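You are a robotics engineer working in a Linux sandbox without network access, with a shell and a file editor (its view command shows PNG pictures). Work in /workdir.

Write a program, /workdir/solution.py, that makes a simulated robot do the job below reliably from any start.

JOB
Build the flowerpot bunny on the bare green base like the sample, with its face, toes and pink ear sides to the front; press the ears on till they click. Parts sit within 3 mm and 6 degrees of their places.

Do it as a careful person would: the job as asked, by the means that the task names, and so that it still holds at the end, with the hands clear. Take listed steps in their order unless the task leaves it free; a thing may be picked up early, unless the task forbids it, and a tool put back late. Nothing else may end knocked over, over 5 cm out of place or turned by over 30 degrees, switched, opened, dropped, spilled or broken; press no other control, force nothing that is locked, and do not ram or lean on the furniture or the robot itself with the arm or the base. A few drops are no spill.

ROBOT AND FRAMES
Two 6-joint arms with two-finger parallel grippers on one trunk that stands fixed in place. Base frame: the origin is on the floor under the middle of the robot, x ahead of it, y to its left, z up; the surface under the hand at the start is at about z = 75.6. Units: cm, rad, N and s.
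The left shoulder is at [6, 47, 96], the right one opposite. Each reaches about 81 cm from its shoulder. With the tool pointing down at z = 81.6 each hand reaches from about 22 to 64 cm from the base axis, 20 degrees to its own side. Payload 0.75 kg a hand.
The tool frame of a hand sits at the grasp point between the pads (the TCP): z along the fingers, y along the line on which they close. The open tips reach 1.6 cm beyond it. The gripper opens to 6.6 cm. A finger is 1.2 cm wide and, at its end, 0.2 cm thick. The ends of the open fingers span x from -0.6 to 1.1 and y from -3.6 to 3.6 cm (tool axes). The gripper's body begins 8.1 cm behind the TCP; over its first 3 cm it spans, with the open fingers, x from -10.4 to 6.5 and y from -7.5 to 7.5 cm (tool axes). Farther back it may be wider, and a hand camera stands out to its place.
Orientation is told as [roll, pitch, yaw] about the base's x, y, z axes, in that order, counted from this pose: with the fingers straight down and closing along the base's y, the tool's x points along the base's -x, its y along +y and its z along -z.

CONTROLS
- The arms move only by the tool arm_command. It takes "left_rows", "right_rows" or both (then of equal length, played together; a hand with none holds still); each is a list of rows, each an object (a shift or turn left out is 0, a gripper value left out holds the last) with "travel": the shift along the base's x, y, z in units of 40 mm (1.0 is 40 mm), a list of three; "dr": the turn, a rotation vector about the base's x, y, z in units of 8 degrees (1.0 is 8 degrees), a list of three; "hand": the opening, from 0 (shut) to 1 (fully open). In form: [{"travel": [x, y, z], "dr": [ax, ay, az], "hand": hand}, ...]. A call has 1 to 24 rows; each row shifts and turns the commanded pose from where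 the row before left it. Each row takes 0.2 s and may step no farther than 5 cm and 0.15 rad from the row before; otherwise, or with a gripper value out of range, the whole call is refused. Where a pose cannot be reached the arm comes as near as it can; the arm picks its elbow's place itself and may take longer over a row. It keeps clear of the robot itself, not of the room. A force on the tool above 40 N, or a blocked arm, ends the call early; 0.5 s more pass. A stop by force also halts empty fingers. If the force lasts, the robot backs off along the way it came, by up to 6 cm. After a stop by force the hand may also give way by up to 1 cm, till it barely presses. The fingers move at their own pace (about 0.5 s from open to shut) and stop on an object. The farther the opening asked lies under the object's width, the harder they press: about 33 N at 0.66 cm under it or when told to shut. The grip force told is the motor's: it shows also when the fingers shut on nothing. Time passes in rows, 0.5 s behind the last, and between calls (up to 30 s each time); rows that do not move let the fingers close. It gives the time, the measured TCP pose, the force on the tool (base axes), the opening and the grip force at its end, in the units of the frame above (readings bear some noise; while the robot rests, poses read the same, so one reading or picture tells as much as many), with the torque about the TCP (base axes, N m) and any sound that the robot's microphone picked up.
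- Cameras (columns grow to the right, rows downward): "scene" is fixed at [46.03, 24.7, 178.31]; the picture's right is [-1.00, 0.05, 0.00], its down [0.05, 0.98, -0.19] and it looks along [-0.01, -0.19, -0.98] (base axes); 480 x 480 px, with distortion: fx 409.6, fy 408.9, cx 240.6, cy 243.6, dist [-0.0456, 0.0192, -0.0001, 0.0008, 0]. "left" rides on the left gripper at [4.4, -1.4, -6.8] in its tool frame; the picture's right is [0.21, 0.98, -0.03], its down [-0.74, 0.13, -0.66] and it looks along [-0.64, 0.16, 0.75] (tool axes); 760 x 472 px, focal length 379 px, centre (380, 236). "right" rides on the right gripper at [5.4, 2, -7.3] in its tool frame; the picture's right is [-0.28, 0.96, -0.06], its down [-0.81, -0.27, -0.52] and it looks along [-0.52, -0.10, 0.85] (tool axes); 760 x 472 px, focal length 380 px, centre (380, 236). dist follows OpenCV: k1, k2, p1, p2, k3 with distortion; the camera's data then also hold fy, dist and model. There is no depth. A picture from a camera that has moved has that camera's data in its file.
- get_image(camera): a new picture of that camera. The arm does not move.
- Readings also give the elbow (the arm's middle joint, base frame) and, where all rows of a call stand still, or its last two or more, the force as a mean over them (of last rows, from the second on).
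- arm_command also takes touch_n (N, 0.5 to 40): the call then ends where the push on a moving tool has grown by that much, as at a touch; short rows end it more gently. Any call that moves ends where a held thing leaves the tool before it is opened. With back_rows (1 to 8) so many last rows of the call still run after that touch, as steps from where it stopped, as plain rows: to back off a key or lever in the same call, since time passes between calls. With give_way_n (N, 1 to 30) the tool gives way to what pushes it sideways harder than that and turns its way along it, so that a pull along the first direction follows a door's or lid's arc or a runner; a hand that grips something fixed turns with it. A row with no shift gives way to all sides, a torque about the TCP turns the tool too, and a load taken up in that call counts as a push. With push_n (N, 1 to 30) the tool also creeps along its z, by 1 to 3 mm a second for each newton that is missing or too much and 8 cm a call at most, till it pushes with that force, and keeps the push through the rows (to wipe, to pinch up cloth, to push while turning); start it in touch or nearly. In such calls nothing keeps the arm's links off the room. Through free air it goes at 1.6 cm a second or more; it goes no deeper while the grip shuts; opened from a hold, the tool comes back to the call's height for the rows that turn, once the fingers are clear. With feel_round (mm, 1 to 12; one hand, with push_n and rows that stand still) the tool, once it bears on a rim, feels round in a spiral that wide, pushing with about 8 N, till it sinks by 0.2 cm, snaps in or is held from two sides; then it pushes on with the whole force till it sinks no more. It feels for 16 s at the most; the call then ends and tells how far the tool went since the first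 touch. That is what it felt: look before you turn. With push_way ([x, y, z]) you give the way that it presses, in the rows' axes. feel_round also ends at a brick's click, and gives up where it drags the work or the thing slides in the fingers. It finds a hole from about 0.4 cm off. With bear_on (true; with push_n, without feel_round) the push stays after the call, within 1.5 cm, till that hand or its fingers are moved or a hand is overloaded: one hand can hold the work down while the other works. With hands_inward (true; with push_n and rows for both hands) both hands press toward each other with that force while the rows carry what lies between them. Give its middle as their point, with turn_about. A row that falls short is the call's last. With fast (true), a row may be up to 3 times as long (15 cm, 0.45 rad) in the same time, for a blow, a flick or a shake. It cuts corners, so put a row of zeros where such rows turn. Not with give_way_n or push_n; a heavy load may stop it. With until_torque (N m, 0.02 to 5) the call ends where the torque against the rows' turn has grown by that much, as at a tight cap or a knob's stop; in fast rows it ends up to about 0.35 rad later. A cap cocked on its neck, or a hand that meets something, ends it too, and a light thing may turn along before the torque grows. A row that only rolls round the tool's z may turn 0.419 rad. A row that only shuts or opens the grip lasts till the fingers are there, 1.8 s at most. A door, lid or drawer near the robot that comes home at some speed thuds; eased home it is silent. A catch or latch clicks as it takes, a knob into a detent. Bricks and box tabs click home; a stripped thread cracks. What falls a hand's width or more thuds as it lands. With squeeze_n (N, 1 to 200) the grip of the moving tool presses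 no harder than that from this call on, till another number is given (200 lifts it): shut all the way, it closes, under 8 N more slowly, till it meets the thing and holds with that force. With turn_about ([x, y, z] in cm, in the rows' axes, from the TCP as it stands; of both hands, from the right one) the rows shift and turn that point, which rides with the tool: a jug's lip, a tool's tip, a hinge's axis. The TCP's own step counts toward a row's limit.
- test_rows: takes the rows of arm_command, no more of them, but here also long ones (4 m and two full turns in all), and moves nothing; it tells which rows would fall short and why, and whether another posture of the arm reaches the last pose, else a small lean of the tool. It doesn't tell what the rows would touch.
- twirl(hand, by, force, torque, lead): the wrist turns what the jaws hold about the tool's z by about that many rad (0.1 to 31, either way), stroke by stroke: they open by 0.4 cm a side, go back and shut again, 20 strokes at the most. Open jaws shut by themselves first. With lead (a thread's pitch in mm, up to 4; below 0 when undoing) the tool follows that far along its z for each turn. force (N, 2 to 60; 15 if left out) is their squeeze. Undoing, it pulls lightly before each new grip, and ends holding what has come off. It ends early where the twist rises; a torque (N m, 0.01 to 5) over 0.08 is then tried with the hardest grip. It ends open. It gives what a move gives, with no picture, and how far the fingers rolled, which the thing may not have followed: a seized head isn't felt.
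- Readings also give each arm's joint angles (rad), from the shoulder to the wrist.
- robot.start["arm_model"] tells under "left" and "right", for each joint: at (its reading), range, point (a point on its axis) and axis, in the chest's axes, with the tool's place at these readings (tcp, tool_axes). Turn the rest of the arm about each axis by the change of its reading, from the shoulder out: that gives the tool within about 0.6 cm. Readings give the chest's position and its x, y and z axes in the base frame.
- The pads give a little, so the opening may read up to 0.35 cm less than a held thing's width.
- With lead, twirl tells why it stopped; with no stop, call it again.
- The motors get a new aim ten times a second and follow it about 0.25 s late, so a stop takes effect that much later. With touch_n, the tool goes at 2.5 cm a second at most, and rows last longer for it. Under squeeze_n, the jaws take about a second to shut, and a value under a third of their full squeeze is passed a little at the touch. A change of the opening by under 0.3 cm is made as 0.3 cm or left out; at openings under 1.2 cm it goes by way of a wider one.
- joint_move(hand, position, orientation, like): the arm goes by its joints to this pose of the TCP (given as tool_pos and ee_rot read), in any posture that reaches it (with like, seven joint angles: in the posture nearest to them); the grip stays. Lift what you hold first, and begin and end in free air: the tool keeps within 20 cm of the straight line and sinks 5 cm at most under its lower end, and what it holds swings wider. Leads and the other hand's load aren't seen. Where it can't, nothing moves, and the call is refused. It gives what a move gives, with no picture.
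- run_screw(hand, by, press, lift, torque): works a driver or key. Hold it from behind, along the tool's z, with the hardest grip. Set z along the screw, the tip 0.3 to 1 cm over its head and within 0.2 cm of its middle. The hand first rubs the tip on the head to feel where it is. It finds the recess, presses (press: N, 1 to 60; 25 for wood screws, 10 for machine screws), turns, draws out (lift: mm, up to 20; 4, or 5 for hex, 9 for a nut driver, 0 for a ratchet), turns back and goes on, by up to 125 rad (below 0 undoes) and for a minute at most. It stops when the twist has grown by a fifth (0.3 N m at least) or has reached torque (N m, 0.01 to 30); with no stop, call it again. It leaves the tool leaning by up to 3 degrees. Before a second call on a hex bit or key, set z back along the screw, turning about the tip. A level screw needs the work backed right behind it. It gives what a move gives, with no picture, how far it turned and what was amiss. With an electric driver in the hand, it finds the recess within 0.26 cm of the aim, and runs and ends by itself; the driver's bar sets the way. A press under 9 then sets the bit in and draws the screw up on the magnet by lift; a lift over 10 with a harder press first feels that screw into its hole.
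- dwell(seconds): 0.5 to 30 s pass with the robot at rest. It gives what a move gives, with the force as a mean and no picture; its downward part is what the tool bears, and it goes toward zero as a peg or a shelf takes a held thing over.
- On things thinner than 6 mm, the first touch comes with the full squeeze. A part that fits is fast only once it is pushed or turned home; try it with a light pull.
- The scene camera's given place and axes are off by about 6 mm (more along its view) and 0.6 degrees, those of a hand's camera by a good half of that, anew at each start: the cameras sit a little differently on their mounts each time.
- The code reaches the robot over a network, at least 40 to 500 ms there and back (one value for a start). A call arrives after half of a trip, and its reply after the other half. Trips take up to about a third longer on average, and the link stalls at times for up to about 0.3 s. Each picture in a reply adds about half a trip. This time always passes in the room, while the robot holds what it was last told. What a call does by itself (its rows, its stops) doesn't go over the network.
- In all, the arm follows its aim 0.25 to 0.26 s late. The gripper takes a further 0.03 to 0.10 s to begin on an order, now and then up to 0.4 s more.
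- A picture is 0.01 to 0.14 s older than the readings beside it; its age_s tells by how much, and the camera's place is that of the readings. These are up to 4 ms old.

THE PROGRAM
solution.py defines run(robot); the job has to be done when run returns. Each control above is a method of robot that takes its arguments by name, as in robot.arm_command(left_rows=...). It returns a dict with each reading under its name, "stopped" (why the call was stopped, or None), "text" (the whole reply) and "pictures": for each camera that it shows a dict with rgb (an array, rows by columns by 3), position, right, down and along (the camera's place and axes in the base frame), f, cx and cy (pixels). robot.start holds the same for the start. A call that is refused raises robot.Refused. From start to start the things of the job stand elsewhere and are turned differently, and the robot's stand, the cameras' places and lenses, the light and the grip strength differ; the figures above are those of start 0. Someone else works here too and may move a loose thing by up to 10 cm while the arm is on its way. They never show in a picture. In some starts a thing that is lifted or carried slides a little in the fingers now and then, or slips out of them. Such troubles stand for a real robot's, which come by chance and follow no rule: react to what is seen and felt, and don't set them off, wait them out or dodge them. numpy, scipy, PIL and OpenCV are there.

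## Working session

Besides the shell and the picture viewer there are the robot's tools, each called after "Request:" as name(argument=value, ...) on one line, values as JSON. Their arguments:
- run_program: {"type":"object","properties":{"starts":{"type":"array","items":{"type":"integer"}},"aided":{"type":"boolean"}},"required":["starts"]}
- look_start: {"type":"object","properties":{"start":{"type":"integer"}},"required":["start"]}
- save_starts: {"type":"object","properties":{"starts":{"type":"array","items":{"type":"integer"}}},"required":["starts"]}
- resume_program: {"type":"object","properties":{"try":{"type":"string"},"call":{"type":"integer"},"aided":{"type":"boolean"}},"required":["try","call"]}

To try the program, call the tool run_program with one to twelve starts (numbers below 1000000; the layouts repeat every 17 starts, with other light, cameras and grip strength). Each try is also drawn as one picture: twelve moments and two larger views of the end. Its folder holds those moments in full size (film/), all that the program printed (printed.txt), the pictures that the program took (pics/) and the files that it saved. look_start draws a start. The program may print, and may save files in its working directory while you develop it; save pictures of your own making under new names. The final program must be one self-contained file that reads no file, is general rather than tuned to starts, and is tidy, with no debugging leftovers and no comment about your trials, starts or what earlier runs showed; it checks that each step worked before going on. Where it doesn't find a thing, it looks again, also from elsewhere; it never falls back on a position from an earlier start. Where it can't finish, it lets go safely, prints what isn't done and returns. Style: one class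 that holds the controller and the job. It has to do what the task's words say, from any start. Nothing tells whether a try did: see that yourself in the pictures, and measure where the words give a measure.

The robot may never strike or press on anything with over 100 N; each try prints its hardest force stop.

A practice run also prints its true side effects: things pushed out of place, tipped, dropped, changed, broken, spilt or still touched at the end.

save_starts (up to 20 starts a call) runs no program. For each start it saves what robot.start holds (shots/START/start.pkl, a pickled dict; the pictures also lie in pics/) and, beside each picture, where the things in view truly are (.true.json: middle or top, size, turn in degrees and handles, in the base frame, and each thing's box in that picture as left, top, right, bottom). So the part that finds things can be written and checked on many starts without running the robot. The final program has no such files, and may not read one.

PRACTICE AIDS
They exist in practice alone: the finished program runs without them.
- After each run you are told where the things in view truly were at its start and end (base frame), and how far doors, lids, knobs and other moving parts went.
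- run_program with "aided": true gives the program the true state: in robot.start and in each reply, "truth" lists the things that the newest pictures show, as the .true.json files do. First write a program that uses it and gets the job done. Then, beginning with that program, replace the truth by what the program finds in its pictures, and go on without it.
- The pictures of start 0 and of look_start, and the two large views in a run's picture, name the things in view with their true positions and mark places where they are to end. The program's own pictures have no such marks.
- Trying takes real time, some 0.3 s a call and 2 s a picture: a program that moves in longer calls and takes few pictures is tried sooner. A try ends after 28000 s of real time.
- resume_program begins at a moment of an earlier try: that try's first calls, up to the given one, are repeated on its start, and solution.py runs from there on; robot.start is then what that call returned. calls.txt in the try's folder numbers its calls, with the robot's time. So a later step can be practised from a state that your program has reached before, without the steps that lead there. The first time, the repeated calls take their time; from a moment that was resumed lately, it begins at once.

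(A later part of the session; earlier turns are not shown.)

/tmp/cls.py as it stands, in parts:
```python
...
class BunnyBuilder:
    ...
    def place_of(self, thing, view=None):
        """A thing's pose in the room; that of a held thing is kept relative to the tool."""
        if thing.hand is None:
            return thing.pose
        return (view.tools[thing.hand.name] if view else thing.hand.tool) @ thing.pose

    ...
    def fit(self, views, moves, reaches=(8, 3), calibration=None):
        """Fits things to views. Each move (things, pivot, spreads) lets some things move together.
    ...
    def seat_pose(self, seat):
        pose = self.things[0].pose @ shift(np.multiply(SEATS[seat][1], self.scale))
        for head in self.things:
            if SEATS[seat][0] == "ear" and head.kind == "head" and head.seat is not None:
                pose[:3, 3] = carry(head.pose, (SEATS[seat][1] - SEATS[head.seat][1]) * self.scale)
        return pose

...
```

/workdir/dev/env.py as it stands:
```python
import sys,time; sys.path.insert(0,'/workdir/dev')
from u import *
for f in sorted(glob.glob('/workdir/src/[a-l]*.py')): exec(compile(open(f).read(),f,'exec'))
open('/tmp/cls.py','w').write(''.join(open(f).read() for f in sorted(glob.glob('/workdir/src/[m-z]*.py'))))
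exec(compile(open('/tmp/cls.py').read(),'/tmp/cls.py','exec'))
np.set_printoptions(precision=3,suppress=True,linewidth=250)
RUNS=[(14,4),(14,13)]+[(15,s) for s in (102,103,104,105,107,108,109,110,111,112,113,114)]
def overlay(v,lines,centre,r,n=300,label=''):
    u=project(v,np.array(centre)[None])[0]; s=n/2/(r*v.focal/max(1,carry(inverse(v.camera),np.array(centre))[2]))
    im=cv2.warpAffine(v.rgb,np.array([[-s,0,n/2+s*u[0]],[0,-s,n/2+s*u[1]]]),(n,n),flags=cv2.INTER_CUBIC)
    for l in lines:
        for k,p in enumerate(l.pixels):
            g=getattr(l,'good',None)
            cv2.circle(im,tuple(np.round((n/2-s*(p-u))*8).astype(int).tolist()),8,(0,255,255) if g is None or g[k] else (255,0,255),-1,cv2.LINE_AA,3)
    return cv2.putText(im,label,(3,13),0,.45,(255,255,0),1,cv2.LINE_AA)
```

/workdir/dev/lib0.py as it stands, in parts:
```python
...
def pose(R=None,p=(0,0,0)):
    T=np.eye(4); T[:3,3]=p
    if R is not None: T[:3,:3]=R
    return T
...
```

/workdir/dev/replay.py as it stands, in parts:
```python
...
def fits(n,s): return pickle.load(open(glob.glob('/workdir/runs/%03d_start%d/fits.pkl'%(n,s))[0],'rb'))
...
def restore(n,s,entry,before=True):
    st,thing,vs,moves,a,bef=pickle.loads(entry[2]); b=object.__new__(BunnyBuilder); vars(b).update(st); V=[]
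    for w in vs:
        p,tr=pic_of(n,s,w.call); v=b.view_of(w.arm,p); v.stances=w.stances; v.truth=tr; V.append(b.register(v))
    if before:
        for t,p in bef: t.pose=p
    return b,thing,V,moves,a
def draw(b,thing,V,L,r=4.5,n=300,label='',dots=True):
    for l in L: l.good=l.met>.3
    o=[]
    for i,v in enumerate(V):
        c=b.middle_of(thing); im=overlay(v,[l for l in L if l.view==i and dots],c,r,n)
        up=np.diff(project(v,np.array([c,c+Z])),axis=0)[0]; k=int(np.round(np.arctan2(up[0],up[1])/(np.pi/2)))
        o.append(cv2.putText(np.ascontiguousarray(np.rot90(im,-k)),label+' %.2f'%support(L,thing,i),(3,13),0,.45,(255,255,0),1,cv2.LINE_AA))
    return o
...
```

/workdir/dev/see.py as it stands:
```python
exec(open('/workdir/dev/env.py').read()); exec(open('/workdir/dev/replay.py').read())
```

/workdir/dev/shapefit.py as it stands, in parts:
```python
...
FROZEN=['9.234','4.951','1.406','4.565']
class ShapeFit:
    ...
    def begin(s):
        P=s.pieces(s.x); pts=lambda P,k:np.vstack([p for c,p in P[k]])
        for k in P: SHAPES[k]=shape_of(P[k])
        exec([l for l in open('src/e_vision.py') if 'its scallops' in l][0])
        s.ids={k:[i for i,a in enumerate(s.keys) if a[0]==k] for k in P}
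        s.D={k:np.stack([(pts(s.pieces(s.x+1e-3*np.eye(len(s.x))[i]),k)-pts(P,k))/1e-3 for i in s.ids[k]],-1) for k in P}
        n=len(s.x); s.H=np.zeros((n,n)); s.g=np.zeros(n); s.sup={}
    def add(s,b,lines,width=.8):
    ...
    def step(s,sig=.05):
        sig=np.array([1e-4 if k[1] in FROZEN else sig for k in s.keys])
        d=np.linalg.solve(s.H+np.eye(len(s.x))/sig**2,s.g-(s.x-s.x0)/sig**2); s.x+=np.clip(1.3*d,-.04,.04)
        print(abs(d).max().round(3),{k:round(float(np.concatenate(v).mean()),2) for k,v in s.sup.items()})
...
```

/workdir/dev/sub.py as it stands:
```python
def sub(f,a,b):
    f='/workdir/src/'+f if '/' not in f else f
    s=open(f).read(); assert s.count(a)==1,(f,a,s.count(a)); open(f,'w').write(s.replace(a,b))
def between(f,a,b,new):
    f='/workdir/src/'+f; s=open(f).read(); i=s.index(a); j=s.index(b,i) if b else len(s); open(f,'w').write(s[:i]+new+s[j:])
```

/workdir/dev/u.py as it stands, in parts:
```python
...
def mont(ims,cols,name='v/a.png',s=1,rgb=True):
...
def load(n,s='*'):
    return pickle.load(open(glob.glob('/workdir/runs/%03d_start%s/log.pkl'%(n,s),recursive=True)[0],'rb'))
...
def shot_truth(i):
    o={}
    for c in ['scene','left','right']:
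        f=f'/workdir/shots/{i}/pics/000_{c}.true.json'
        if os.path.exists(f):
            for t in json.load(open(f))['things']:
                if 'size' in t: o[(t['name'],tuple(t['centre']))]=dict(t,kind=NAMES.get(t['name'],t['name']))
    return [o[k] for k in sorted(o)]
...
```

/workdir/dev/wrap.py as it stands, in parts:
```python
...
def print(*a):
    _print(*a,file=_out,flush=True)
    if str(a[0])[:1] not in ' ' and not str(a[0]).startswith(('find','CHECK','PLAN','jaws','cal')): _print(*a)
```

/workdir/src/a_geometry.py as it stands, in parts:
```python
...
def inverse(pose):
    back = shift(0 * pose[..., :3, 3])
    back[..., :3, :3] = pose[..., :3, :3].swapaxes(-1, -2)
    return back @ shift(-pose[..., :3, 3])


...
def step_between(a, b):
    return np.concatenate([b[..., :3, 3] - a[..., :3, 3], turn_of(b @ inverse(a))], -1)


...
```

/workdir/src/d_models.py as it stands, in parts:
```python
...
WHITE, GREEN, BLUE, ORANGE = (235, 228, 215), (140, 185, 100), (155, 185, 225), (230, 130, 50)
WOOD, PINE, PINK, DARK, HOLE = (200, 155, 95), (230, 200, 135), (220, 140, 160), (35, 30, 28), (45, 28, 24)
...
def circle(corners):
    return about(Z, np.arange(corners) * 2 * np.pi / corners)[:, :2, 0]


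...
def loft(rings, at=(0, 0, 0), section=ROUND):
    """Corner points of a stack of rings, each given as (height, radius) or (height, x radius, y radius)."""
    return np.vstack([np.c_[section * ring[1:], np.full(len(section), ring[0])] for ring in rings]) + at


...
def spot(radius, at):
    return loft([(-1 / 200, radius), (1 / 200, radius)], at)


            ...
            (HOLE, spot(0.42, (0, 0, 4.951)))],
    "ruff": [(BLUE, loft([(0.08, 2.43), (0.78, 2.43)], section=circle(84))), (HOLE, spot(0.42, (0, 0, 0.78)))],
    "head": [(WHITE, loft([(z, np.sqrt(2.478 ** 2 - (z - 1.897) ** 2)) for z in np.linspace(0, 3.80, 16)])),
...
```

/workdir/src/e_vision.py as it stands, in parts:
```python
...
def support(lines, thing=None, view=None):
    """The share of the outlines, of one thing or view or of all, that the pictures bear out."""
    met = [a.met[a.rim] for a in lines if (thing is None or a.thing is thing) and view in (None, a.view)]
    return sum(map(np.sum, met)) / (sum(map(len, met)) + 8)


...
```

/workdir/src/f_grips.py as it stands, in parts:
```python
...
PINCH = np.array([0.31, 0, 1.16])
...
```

```bash
cd /workdir && cat dev/shapefit.py dev/sf1.py | head -120; grep -n "ruff" runs/020_start*/out.txt | cut -c1-170
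```

```text
import re
FROZEN=['9.234','4.951','1.406','4.565']
class ShapeFit:
    def __init__(s):
        s.txt=open('src/d_models.py').read(); s.i=s.txt.index('PIECES = {'); s.j=s.txt.index('\n}\n',s.i)+3
        body=s.txt[s.i:s.j]; s.keys=[]; s.parts=[]; last=0; kind=None
        for m in re.finditer(r'"(\w+)":|(\d+\.\d+)',body):
            if m.group(1): kind=m.group(1); continue
            k=(kind,m.group(2))
            if k not in s.keys: s.keys.append(k)
            s.parts+=[body[last:m.start()],s.keys.index(k)]; last=m.end()
        s.parts.append(body[last:]); s.x=np.array([float(k[1]) for k in s.keys]); s.x0=s.x.copy()
    def text(s,x,f='%.7f'): return ''.join(p if isinstance(p,str) else f%x[p] for p in s.parts)
    def pieces(s,x): return eval(s.text(x)[9:],globals())
    def begin(s):
        P=s.pieces(s.x); pts=lambda P,k:np.vstack([p for c,p in P[k]])
        for k in P: SHAPES[k]=shape_of(P[k])
        exec([l for l in open('src/e_vision.py') if 'its scallops' in l][0])
        s.ids={k:[i for i,a in enumerate(s.keys) if a[0]==k] for k in P}
        s.D={k:np.stack([(pts(s.pieces(s.x+1e-3*np.eye(len(s.x))[i]),k)-pts(P,k))/1e-3 for i in s.ids[k]],-1) for k in P}
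        n=len(s.x); s.H=np.zeros((n,n)); s.g=np.zeros(n); s.sup={}
    def add(s,b,lines,width=.8):
        if not lines: return
        n=len(s.x); m=lines[0].block.shape[1]; H=np.zeros((n+m,n+m)); g=np.zeros(n+m)
        for l in lines:
            k=l.thing.kind; sh,T=b.solid(l.thing,l.v); e=sh.ends[l.edge]
            d=s.D[k][e[:,0]]*(1-l.part)[:,None,None]+s.D[k][e[:,1]]*l.part[:,None,None]
            c=np.flatnonzero(abs(l.block).sum(0)); J=np.c_[np.einsum('ni,nik->nk',l.slope@T[:3,:3],d),l.block[:,c]]; c=np.r_[s.ids[k],n+c]
            w=l.worth*np.exp(-.5*(l.offsets/width)**2); w/=w.sum(1,keepdims=True)+.15
            H[np.ix_(c,c)]+=(J.T*w.sum(1))@J; g[c]+=J.T@(w*l.offsets).sum(1); s.sup.setdefault(k,[]).append(l.met[l.rim])
        A=np.linalg.solve(H[n:,n:]+np.eye(m),np.c_[H[n:,:n],g[n:]-b.total]); s.H+=H[:n,:n]-H[:n,n:]@A[:,:-1]; s.g+=g[:n]-H[:n,n:]@A[:,-1]
    def step(s,sig=.05):
        sig=np.array([1e-4 if k[1] in FROZEN else sig for k in s.keys])
        d=np.linalg.solve(s.H+np.eye(len(s.x))/sig**2,s.g-(s.x-s.x0)/sig**2); s.x+=np.clip(1.3*d,-.04,.04)
        print(abs(d).max().round(3),{k:round(float(np.concatenate(v).mean()),2) for k,v in s.sup.items()})
    def write(s): open('src/d_models.py','w').write(s.txt[:s.i]+s.text(s.x,'%.3f')+s.txt[s.j:]); print(s.text(s.x,'%.3f'))
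exec(open('dev/env.py').read()); exec(open('dev/old16.py').read()); exec(open('dev/shapefit.py').read())
b,V6=old(6); V11=old(11,b)[1]+old(12,b)[1]
T6=[Record(kind=k,pose=p,hand=None) for k,p in pickle.load(open('/tmp/t6.pkl','rb'))]
for t in T6:
    if t.kind not in('carrot','ear'): t.pose[2,3]=76.7
pl=T6[-1].pose@shift(2.2*Z)
S=[Record(kind=k,pose=pl@shift(p),hand=None) for k,p in [('base',(0,0,0)),('paw',(1.53,-3.42,1.45)),('paw',(-1.53,-3.42,1.45)),('pot',(0,1.16,1.35)),('ruff',(0,1.16,6.3)),('head',(0,1.16,7.2)),('ear',(1,1.16,11)),('ear',(-1,1.16,11)),('carrot',(4.2,-.7,.4))]]
def flat(t):
    if t.kind!='carrot': t.pose=shift(t.pose[:3,3])@about(Z,np.arctan2(t.pose[1,0],t.pose[0,0]))
tag=lambda *a:[v for v in V11 if v.tag in a]
VS=V6[9::2]+tag('clay pot above','clay pot at','head above','head at','ruff above','sample','paw at','paw above','ear above','ear at')
held=[]
for k,nm in(('pot','clay pot'),('head','head'),('paw','paw'),('ear','ear'),('carrot','carrot')):
    T=tag(nm+' shut')[0].tools['left']; t=min([t for t in T6 if t.kind==k],key=lambda t:norm(t.pose[:3,3]-T[:3,3]))
    held.append((Record(kind=k,pose=inverse(T)@t.pose,hand=b.arms[0]),tag(nm+' lifted',nm+' show')))
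SV=[surveyed(*r)[:2] for r in RUNS]; SC=pickle.load(open('dev/scales.pkl','rb')); SIZE_SPREAD=0
CAL=np.diag(np.tile(np.repeat([.005,.005,.03,.002],3),2))
def anchored(b,V,it,skip=()):
    b.things=[thing_of(t) for t in b.robot.start['truth'] if t['name'] in NAMES and NAMES[t['name']] not in skip]
    mv=[([t],shift(t.pose[:3,3]),[.1,.1,.1,.03,.03,.03] if t.kind=='carrot' else [.01,.01,.05*(t.kind=='ear'),0,0,.15 if t.kind=='ruff' else .004]) for t in b.things]+[(b.things,np.eye(4),[0,0,.005,0,0,0])]
    L=b.fit(V,mv,(9,4,3,3) if it==0 else (3,3,3),CAL)
    if it<3:
        for v in V: b.register(v)
    return L
for it in range(3): anchored(b,V6[9:],it,('base',))
for v in V6+V11: b.register(v)
print([a.error for a in b.arms])
F=ShapeFit(); N0=VIEW_NOISE.copy()
for it in range(12):
    F.begin(); b.things=T6+S; w=max(.8,2*.8**it); VIEW_NOISE[:]=N0
    for t in b.things: flat(t)
    if it in(0,3,6):
        for t in b.things: b.fit(VS,[([t],shift(t.pose[:3,3]),[.15,.15,.2 if any(t is a for a in S) else 0,0,0,.15 if t.kind=='ruff' else .05])],(8,))
    mv=[([t],shift(t.pose[:3,3]),[.2,.2,.1*(t.kind in('ear','carrot') or any(t is a for a in S)),*[.02*(t.kind=='carrot')]*2,.05]) for t in b.things]+[(b.things,np.eye(4),[0,0,.2,0,0,0])]
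    F.add(b,b.fit(VS,mv,(3,4)),w)
    for (bb,VV),r in list(zip(SV,RUNS))[it%2::2]:
        bb.scale=SC[r[1]%17]; F.add(bb,anchored(bb,VV,it//2),min(w,1.2))
    VIEW_NOISE[:6]*=3
    for t,V in held:
        b.things=[t]; P=b.place_of(t)
        F.add(b,b.fit(V,[([t],P@shift(2*Z),[.15]*3+[.06]*3)],(12,4,4) if it<3 else (4,4)),w)
    F.step(.1)
F.write()
for t in S: print(t.kind,step_between(np.eye(4),inverse(S[0].pose)@t.pose))
print(step_between(np.eye(4),inverse(T6[-1].pose)@S[0].pose),[(t.kind,t.pose[2,3].round(2),np.degrees(np.arccos(t.pose[2,2])).round(1)) for t in T6[5:9]])
b.things=T6+S; VIEW_NOISE[:]=N0; L=b.fit(VS,mv,(3,3)); ims=[]
for t,V in held: b.things=[t]; L+=b.fit(V,[([t],b.place_of(t),[.15]*3+[.06]*3)],(4,3,3))
for k in SHAPES:
    for l in sorted([l for l in L if l.thing.kind==k],key=lambda l:-len(l.points))[:{'holder':1,'plinth':1,'base':4}.get(k,3)]:
        l.good=l.met>.25; ims.append(overlay(l.v,[l],l.points.mean(0),1.1*norm(l.points-l.points.mean(0)).max(),250))
mont(ims,6)

pickle.dump({r[1]:[a.error for a in bb.arms] for (bb,VV),r in zip(SV+[(b,0)],RUNS+[(0,16)])},open('dev/anchored.pkl','wb'))
runs/020_start104/out.txt:10:find ruff ['0.55/0.41'] others ['0.16/0.27', '0.14/0.27', '0.10/0.23', '0.14/0.21', '0.17/0.20', '0.10/0.19']
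runs/020_start104/out.txt:156:PLAN 4 ruff left 0.31
runs/020_start104/out.txt:158:  220 confirm ruff support [0.53] all 0.53 moved [-0.15 -0.06 -0.11] [-0.   0.2 -0.2]
runs/020_start104/out.txt:160:  224 confirm ruff support [0.57] all 0.57 moved [-0.09 -0.06 -0.01] [ 0.5 -0.9 -0.1]
runs/020_start104/out.txt:164:  229 held ruff support [0.54] all 0.54 moved [-0.03  0.03 -0.01] [0.2 0.1 0.3]
runs/020_start104/out.txt:169:  233 held ruff support [0.54] all 0.54 moved [ 0.01  0.01 -0.01] [-0.1  0.1  0.2]
runs/020_start104/out.txt:171:  235 held ruff support [0.56] all 0.56 moved [ 0.01 -0.   -0.01] [ 0.1  0.1 -0. ]
runs/020_start104/out.txt:172:  236 sight ruff support [0.55, 0.28] all 0.49 moved [ 0.02 -0.01  0.02] [ 0.3 -0.  -0. ]
runs/020_start104/out.txt:175:  238 held ruff support [0.53] all 0.53 moved [-0.01  0.   -0.02] [-0.2  0.2  0.1]
runs/020_start104/out.txt:176:  239 sight ruff support [0.53, 0.29] all 0.49 moved [ 0.01 -0.    0.03] [0. 0. 0.]
runs/020_start104/out.txt:181:  244 held ruff support [0.5] all 0.50 moved [-0.04  0.02 -0.01] [0.7 1.5 1. ]
runs/020_start104/out.txt:182:  245 sight ruff support [0.5, 0.3] all 0.52 moved [ 0.04 -0.01 -0.07] [0.  0.7 0. ]
runs/020_start104/out.txt:184:  250 seated ruff support [0.48, 0.45] all 0.51 moved [-0.07 -0.04 -0.13] [-1.3 -1.8 -1.9]
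runs/020_start104/out.txt:185:  SEATED ruff [-0.038 -0.047 -0.067 -0.022 -0.03  -0.03 ]
runs/020_start105/out.txt:10:find ruff ['0.60/0.49'] others ['0.15/0.31', '0.16/0.25', '0.11/0.20', '0.09/0.19', '0.14/0.19']
runs/020_start105/out.txt:139:PLAN 4 ruff left 0.56
runs/020_start105/out.txt:141:  187 confirm ruff support [0.6] all 0.60 moved [ 0.11  0.22 -0.1 ] [-1.   0.1  0.1]
runs/020_start105/out.txt:143:  190 confirm ruff support [0.57] all 0.57 moved [ 0.01 -0.    0.03] [-0.1  0.   0.1]
runs/020_start105/out.txt:147:  195 held ruff support [0.53] all 0.53 moved [-0.1   0.04  0.08] [0.4 0.1 0.1]
runs/020_start105/out.txt:152:  199 held ruff support [0.51] all 0.51 moved [ 0.01  0.01 -0.01] [-0.1  0.1  0.1]
runs/020_start105/out.txt:154:  201 held ruff support [0.51] all 0.51 moved [-0.01  0.01  0.02] [-0.1 -0.1 -0.4]
runs/020_start105/out.txt:155:  202 sight ruff support [0.51, 0.09] all 0.50 moved [ 0.01 -0.01 -0.01] [0.1 0.1 0.1]
runs/020_start105/out.txt:158:  204 held ruff support [0.53] all 0.53 moved [-0.    0.01 -0.  ] [-0.2 -0.   0. ]
runs/020_start105/out.txt:159:  205 sight ruff support [0.51, 0.13] all 0.50 moved [ 0.02 -0.01 -0.05] [-0.2  0.4 -0.3]
runs/020_start105/out.txt:163:  209 held ruff support [0.55] all 0.55 moved [-0.01  0.01  0.04] [ 0.4 -0.5  0.4]
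runs/020_start105/out.txt:164:  210 sight ruff support [0.52, 0.09] all 0.50 moved [ 0.   -0.01 -0.01] [-0.   0.2 -0. ]
runs/020_start105/out.txt:167:  214 held ruff support [0.52] all 0.52 moved [-0.01  0.01  0.02] [ 0.1 -0.3  0.2]
runs/020_start105/out.txt:168:  215 sight ruff support [0.51, 0.12] all 0.50 moved [-0.   -0.01  0.  ] [-0.2  0.2 -0.3]
runs/020_start105/out.txt:172:  218 held ruff support [0.54] all 0.54 moved [-0.01  0.01  0.02] [ 0.1 -0.3  0. ]
runs/020_start105/out.txt:173:  219 sight ruff support [0.53, 0.1] all 0.49 moved [ 0.01 -0.01 -0.04] [-0.   0.3  0. ]
runs/020_start105/out.txt:176:  222 held ruff support [0.52] all 0.52 moved [-0.    0.    0.02] [ 0.2 -0.3  0.1]
runs/020_start105/out.txt:177:  223 sight ruff support [0.49, 0.1] all 0.50 moved [ 0.05 -0.01 -0.07] [-0.1  0.5 -0.1]
runs/020_start105/out.txt:181:  226 held ruff support [0.51] all 0.51 moved [-0.04  0.02  0.06] [ 0.1 -1.   0.1]
runs/020_start105/out.txt:182:  227 sight ruff support [0.47, 0.11] all 0.49 moved [ 0.05 -0.01 -0.1 ] [-0.1  0.6 -0.2]
runs/020_start105/out.txt:185:  230 held ruff support [0.52] all 0.52 moved [-0.05  0.01  0.1 ] [ 0.  -0.7  0.2]
runs/020_start105/out.txt:186:  231 sight ruff support [0.49, 0.09] all 0.50 moved [ 0.04 -0.01 -0.07] [ 0.   0.6 -0.1]
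runs/020_start105/out.txt:191:  235 held ruff support [0.49] all 0.49 moved [-0.02  0.    0.03] [0.7 1.7 0.9]
runs/020_start105/out.txt:192:  236 sight ruff support [0.48, 0.08] all 0.53 moved [ 0.02 -0.01 -0.06] [-0.3  0.3 -0.3]
runs/020_start105/out.txt:194:  241 seated ruff support [0.41, 0.27] all 0.49 moved [ 0.08 -0.06 -0.11] [-0.2  0.7 -2.4]
runs/020_start105/out.txt:195:  SEATED ruff [ 0.013 -0.038 -0.042 -0.004  0.015 -0.04 ]
runs/020_start105/out.txt:269:  review ruff 0.49/0.60 [ 0.01 -0.1   0.1   0.01 -0.01 -0.02]
runs/020_start105/out.txt:334:  review ruff 0.38/0.60 [ 0.04 -0.06 -0.06 -0.01 -0.   -0.01]
runs/020_start110/out.txt:10:find ruff ['0.65/0.52'] others ['0.19/0.33', '0.13/0.23', '0.13/0.23', '0.16/0.22']
runs/020_start110/out.txt:156:PLAN 4 ruff left 0.15
runs/020_start110/out.txt:158:  228 confirm ruff support [0.43] all 0.43 moved [-0.07 -0.08 -0.14] [-0.2 -0.1  0. ]
runs/020_start110/out.txt:160:  231 confirm ruff support [0.41] all 0.41 moved [0.02 0.02 0.01] [ 0.   0.  -0.1]
runs/020_start110/out.txt:164:  236 held ruff support [0.46] all 0.46 moved [-0.06  0.04  0.02] [0.6 1.1 0.3]
runs/020_start110/out.txt:170:  241 held ruff support [0.55] all 0.55 moved [ 0.02 -0.01 -0.04] [-0.2  0.4  0. ]
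runs/020_start110/out.txt:172:  243 held ruff support [0.53] all 0.53 moved [ 0.01 -0.   -0.01] [-0.   0.2 -0.2]
runs/020_start110/out.txt:173:  244 sight ruff support [0.5, 0.1] all 0.54 moved [-0.02 -0.    0.05] [ 0.2 -0.4  0. ]
runs/020_start110/out.txt:176:  246 held ruff support [0.53] all 0.53 moved [ 0.02  0.   -0.04] [-0.2  0.4  0.2]
runs/020_start110/out.txt:177:  247 sight ruff support [0.47, 0.18] all 0.54 moved [ 0.03 -0.02 -0.06] [ 0.4  0.5 -0.2]
runs/020_start110/out.txt:182:  252 held ruff support [0.54] all 0.54 moved [-0.02  0.02  0.05] [-0.3  0.8  0.2]
runs/020_start110/out.txt:183:  253 sight ruff support [0.5, 0.19] all 0.53 moved [ 0.02 -0.01 -0.06] [0.1 0.7 0. ]
runs/020_start110/out.txt:185:  258 seated ruff support [0.4, 0.33] all 0.52 moved [ 0.03 -0.13 -0.14] [ 0.2  0.7 -0. ]
runs/020_start110/out.txt:186:  SEATED ruff [ 0.025 -0.095 -0.089  0.009  0.014  0.001]
runs/020_start113/out.txt:10:find ruff ['0.61/0.57'] others ['0.19/0.32', '0.12/0.24', '0.15/0.22', '0.12/0.20', '0.12/0.20']
runs/020_start113/out.txt:155:PLAN 4 ruff left 0.29
runs/020_start113/out.txt:157:  207 confirm ruff support [0.46] all 0.46 moved [-0.12  0.17 -0.06] [-0.1 -0.3 -0.4]
runs/020_start113/out.txt:159:  210 confirm ruff support [0.42] all 0.42 moved [-0.03  0.    0.01] [0.2 0.1 0.3]
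runs/020_start113/out.txt:163:  215 held ruff support [0.63] all 0.63 moved [-0.1   0.04 -0.01] [ 0.1  1.7 -0.2]
runs/020_start113/out.txt:168:  220 held ruff support [0.59] all 0.59 moved [-0.01  0.01  0.01] [0.2 0.1 0.1]
runs/020_start113/out.txt:170:  222 held ruff support [0.59] all 0.59 moved [-0.01  0.01  0.03] [-0.1 -0.3 -0.1]
runs/020_start113/out.txt:171:  223 sight ruff support [0.57, 0.09] all 0.50 moved [-0.05 -0.04 -0.02] [ 0.1  0.1 -0.3]
runs/020_start113/out.txt:174:  225 held ruff support [0.57] all 0.57 moved [ 0.05  0.02 -0.  ] [-0.1  0.1  0.2]
runs/020_start113/out.txt:175:  226 sight ruff support [0.55, 0.09] all 0.50 moved [-0.05 -0.01 -0.05] [ 0.   0.2 -0.2]
runs/020_start113/out.txt:180:  230 held ruff support [0.57] all 0.57 moved [0.06 0.01 0.04] [0.1 1.4 0.1]
runs/020_start113/out.txt:181:  231 sight ruff support [0.49, 0.15] all 0.49 moved [ 0.06 -0.03 -0.1 ] [ 0.1  1.1 -0.1]
runs/020_start113/out.txt:183:  236 seated ruff support [0.4, 0.31] all 0.47 moved [ 0.05 -0.06 -0.05] [ 0.6  2.4 -0.6]
runs/020_start113/out.txt:184:  SEATED ruff [-0.006 -0.043 -0.01   0.009  0.044 -0.012]
runs/020_start113/out.txt:318:  review ruff 0.45/0.61 [ 0.06  0.03 -0.04  0.   -0.01 -0.03]
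runs/020_start113/out.txt:412:  review ruff 0.32/0.61 [ 0.03  0.02 -0.07  0.   -0.01  0.01]
```

```bash
cd /workdir && RAW=1 R=3.3 N=400 C=4 OMP_NUM_THREADS=1 python3 dev/see.py "[(20,104,[236,250]),(20,105,[202,241]),(20,110,[244]),(20,113,[223])]"
```

```text
(no output)
```

View /workdir/v/a.png

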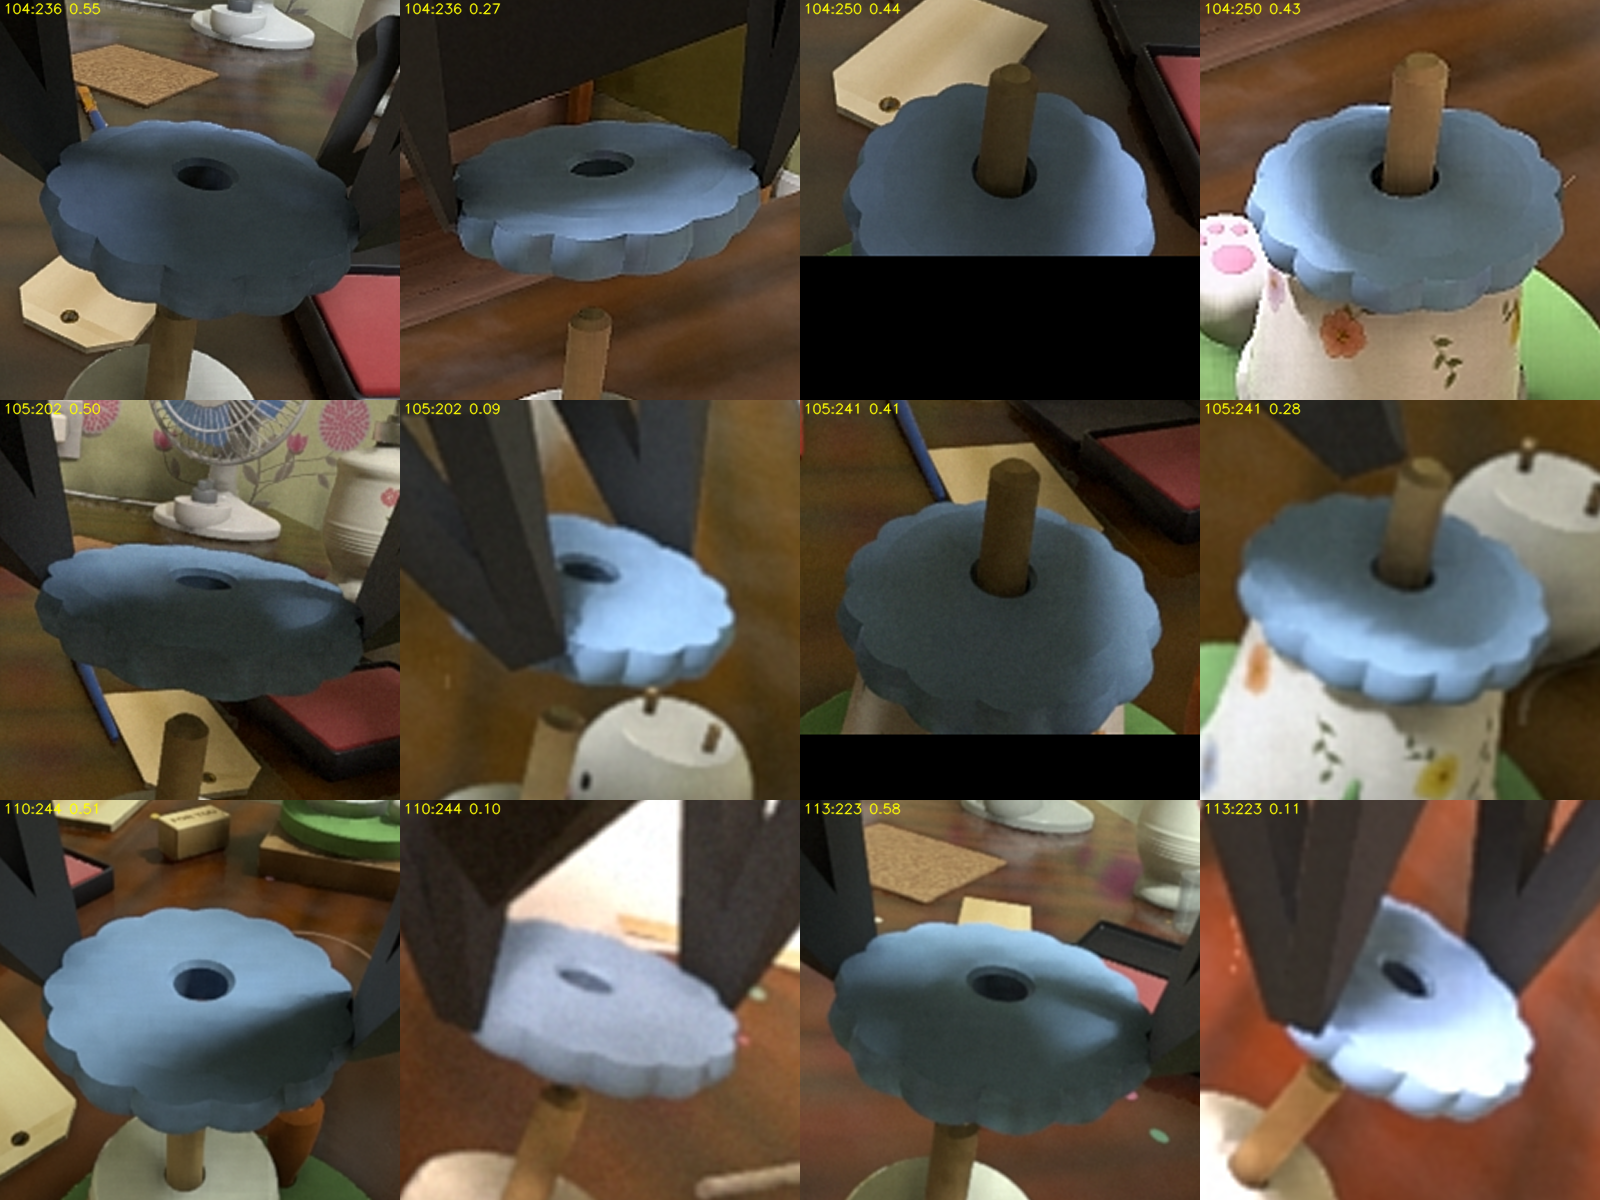

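```bash
cd /workdir && cp -r src dev/src_020 && python3 - <<'E'
exec(open('dev/sub.py').read())
sub('d_models.py','''    "ruff": [(BLUE, loft([(0.08, 2.43), (0.78, 2.43)], section=circle(84))), (HOLE, spot(0.42, (0, 0, 0.78)))],''',
'''    "ruff": [(BLUE, np.vstack([loft([(0.17, 2.43), (0.71, 2.43)], section=circle(84)), loft([(0, 1.75), (0.88, 1.75)])])),
             (HOLE, spot(0.44, (0, 0, 0.84)))],''')
E
cat > dev/sf2.py <<'E'
exec(open('dev/env.py').read()); exec(open('dev/replay.py').read()); exec(open('dev/shapefit.py').read())
kind=sys.argv[1]; D=[]
for s in (104,105,110,113):
    k=0
    for e in fits(20,s):
        if e[1] in('sight','seated','confirm') and pickle.loads(e[2])[1].kind==kind:
            k+=e[1]=='sight'
            if k<=3 or e[1]!='sight': D.append((s,e[0],e[1])+restore(20,s,e,False))
F=ShapeFit(); FROZEN+=[k[1] for k in F.keys if k[0]!=kind]+['0.88']
for it in range(9):
    F.begin(); ims=[]
    for s,c,tag,b,t,V,moves,a in D:
        if it<2 and tag=='sight':
            b.fit(V[1:],[([t],b.place_of(t),[.15]*3+[0]*3)],(12,5))
        L=b.fit(V,moves,(12,5,3) if it<3 else (4,3)); F.add(b,L,max(.8,2*.8**it))
        if it==8: print(s,c,tag,[round(support(L,t,i),2) for i in range(len(V))], step_between(b.seat_pose(4),t.pose) if tag=='seated' else t.pose[2,3]-b.table if tag=='confirm' else inverse(t.pose)@np.r_[PINCH,1]); ims+=draw(b,t,V,L,3.3,400,'%d:%d'%(s,c)) if c in(236,250,202,241,244,223) else []
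    F.step(.1)
print([(k[1],round(x,3)) for k,x in zip(F.keys,F.x) if k[0]==kind]); mont(ims[:12],4)
E
OMP_NUM_THREADS=1 python3 dev/sf2.py ruff
```

```text
0.093 {'ruff': 0.53, 'base': 0.6, 'pot': 0.43, 'carrot': 0.68, 'paw': 0.54}
0.058 {'ruff': 0.62, 'base': 0.6, 'pot': 0.44, 'carrot': 0.68, 'paw': 0.54}
0.029 {'ruff': 0.63, 'base': 0.6, 'pot': 0.44, 'carrot': 0.69, 'paw': 0.54}
0.013 {'ruff': 0.65, 'base': 0.6, 'pot': 0.45, 'carrot': 0.7, 'paw': 0.54}
0.013 {'ruff': 0.65, 'base': 0.6, 'pot': 0.44, 'carrot': 0.7, 'paw': 0.54}
0.015 {'ruff': 0.65, 'base': 0.6, 'pot': 0.45, 'carrot': 0.7, 'paw': 0.54}
0.019 {'ruff': 0.65, 'base': 0.6, 'pot': 0.45, 'carrot': 0.69, 'paw': 0.54}
0.019 {'ruff': 0.65, 'base': 0.6, 'pot': 0.45, 'carrot': 0.69, 'paw': 0.54}
104 220 confirm [np.float64(0.68)] -0.09626032251607342
104 224 confirm [np.float64(0.71)] -0.11456580608363254
104 236 sight [np.float64(0.63), np.float64(0.69)] [-0.165 -0.04   0.851  1.   ]
104 239 sight [np.float64(0.59), np.float64(0.7)] [-0.14  -0.027  0.86   1.   ]
104 245 sight [np.float64(0.57), np.float64(0.58)] [-0.141 -0.026  0.804  1.   ]
104 250 seated [np.float64(0.62), np.float64(0.61)] [ 0.04  -0.098 -0.079  0.002  0.002 -2.134]
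105 187 confirm [np.float64(0.72)] -0.10540414403938314
105 190 confirm [np.float64(0.7)] -0.08609483769615167
105 202 sight [np.float64(0.61), np.float64(0.47)] [0.159 0.23  0.874 1.   ]
105 205 sight [np.float64(0.63), np.float64(0.39)] [0.154 0.246 0.839 1.   ]
105 210 sight [np.float64(0.64), np.float64(0.47)] [0.147 0.232 0.851 1.   ]
105 241 seated [np.float64(0.54), np.float64(0.42)] [ 0.005 -0.041 -0.047 -0.001  0.009 -0.299]
110 228 confirm [np.float64(0.6)] -0.0627448510515336
110 231 confirm [np.float64(0.63)] -0.0907976729927924
110 244 sight [np.float64(0.67), np.float64(0.08)] [-0.089 -0.13   0.755  1.   ]
110 247 sight [np.float64(0.66), np.float64(0.62)] [-0.094 -0.141  0.737  1.   ]
110 253 sight [np.float64(0.61), np.float64(0.54)] [-0.077 -0.129  0.723  1.   ]
110 258 seated [np.float64(0.62), np.float64(0.55)] [ 0.024 -0.084 -0.082 -0.011 -0.005  2.358]
113 207 confirm [np.float64(0.66)] -0.020183159607981338
113 210 confirm [np.float64(0.7)] -0.03338284591015395
113 223 sight [np.float64(0.64), np.float64(0.54)] [-0.018  0.017  0.805  1.   ]
113 226 sight [np.float64(0.64), np.float64(0.26)] [ 0.015 -0.005  0.806  1.   ]
113 231 sight [np.float64(0.67), np.float64(0.4)] [-0.033  0.012  0.766  1.   ]
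113 236 seated [np.float64(0.55), np.float64(0.43)] [-0.025 -0.042 -0.018  0.006  0.011 -0.813]
0.025 {'ruff': 0.65, 'base': 0.6, 'pot': 0.45, 'carrot': 0.69, 'paw': 0.54}
[('0.17', np.float64(0.195)), ('2.43', np.float64(2.384)), ('0.71', np.float64(0.766)), ('1.75', np.float64(1.75)), ('0.88', np.float64(0.88)), ('0.44', np.float64(0.44)), ('0.84', np.float64(0.84))]
```

```bash
cd /workdir && python3 - <<'E'
exec(open('dev/sub.py').read())
sub('d_models.py','''loft([(0.17, 2.43), (0.71, 2.43)], section=circle(84)), loft([(0, 1.75), (0.88, 1.75)])])),
             (HOLE, spot(0.44, (0, 0, 0.84)))],''','''loft([(0.15, 2.40), (0.72, 2.40)], section=circle(84)), loft([(0, 1.75), (0.87, 1.75)])])),
             (HOLE, spot(0.44, (0, 0, 0.87)))],''')
sub('dev/sf2.py',"['0.88']","['0.87']")
sub('dev/sf2.py',"round(support(L,t,i),2)","round(float(support(L,t,i)),2)")
E
python3 - <<'E'
exec(open('/workdir/dev/env.py').read())
SC=pickle.load(open('/workdir/dev/scales.pkl','rb'))
for i in range(0,17,3): print(SC.get(i),[(t['size'],t.get('foot_top_z')) for t in shot_truth(i) if t['kind']=='ruff'])
E
OMP_NUM_THREADS=1 python3 dev/sf2.py ruff
```

```text
0.027 {'ruff': 0.55, 'base': 0.6, 'pot': 0.44, 'carrot': 0.69, 'paw': 0.54}
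0.022 {'ruff': 0.58, 'base': 0.6, 'pot': 0.44, 'carrot': 0.68, 'paw': 0.54}
0.01 {'ruff': 0.6, 'base': 0.6, 'pot': 0.44, 'carrot': 0.69, 'paw': 0.54}
0.001 {'ruff': 0.61, 'base': 0.6, 'pot': 0.45, 'carrot': 0.69, 'paw': 0.54}
0.001 {'ruff': 0.61, 'base': 0.6, 'pot': 0.44, 'carrot': 0.69, 'paw': 0.54}
0.0 {'ruff': 0.61, 'base': 0.6, 'pot': 0.45, 'carrot': 0.69, 'paw': 0.54}
0.0 {'ruff': 0.61, 'base': 0.6, 'pot': 0.45, 'carrot': 0.69, 'paw': 0.54}
0.0 {'ruff': 0.61, 'base': 0.6, 'pot': 0.45, 'carrot': 0.69, 'paw': 0.54}
104 220 confirm [0.58] -0.02811384295091557
104 224 confirm [0.62] -0.04561960045795388
104 236 sight [0.58, 0.62] [-0.171 -0.042  0.779  1.   ]
104 239 sight [0.54, 0.66] [-0.143 -0.029  0.788  1.   ]
104 245 sight [0.56, 0.59] [-0.139 -0.026  0.734  1.   ]
104 250 seated [0.63, 0.65] [ 0.037 -0.094 -0.001  0.002  0.002 -2.133]
105 187 confirm [0.66] -0.033647341149958265
105 190 confirm [0.65] -0.014187160085029404
105 202 sight [0.56, 0.44] [0.164 0.236 0.802 1.   ]
105 205 sight [0.57, 0.37] [0.154 0.242 0.771 1.   ]
105 210 sight [0.57, 0.39] [0.15  0.237 0.78  1.   ]
105 241 seated [0.57, 0.47] [ 0.005 -0.04   0.028 -0.001  0.01  -0.3  ]
110 228 confirm [0.52] 0.009020785208548432
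110 231 confirm [0.55] -0.01979389154068656
110 244 sight [0.6, 0.06] [-0.091 -0.131  0.687  1.   ]
110 247 sight [0.6, 0.54] [-0.097 -0.142  0.668  1.   ]
110 253 sight [0.64, 0.57] [-0.075 -0.129  0.651  1.   ]
110 258 seated [0.64, 0.56] [ 0.025 -0.086 -0.011 -0.012 -0.004  2.359]
113 207 confirm [0.62] 0.04533818932429767
113 210 confirm [0.64] 0.037643506863716425
113 223 sight [0.61, 0.4] [-0.019  0.009  0.732  1.   ]
113 226 sight [0.57, 0.28] [ 0.019 -0.004  0.746  1.   ]
113 231 sight [0.68, 0.38] [-0.033  0.012  0.693  1.   ]
113 236 seated [0.57, 0.45] [-0.027 -0.04   0.059  0.006  0.01  -0.811]
0.0 {'ruff': 0.61, 'base': 0.6, 'pot': 0.45, 'carrot': 0.69, 'paw': 0.54}
[('0.15', np.float64(0.157)), ('2.40', np.float64(2.384)), ('0.72', np.float64(0.728)), ('1.75', np.float64(1.75)), ('0.87', np.float64(0.87)), ('0.44', np.float64(0.518))]Traceback (most recent call last):
  File "<stdin>", line 3, in <module>
AttributeError: 'numpy.ndarray' object has no attribute 'get'
```

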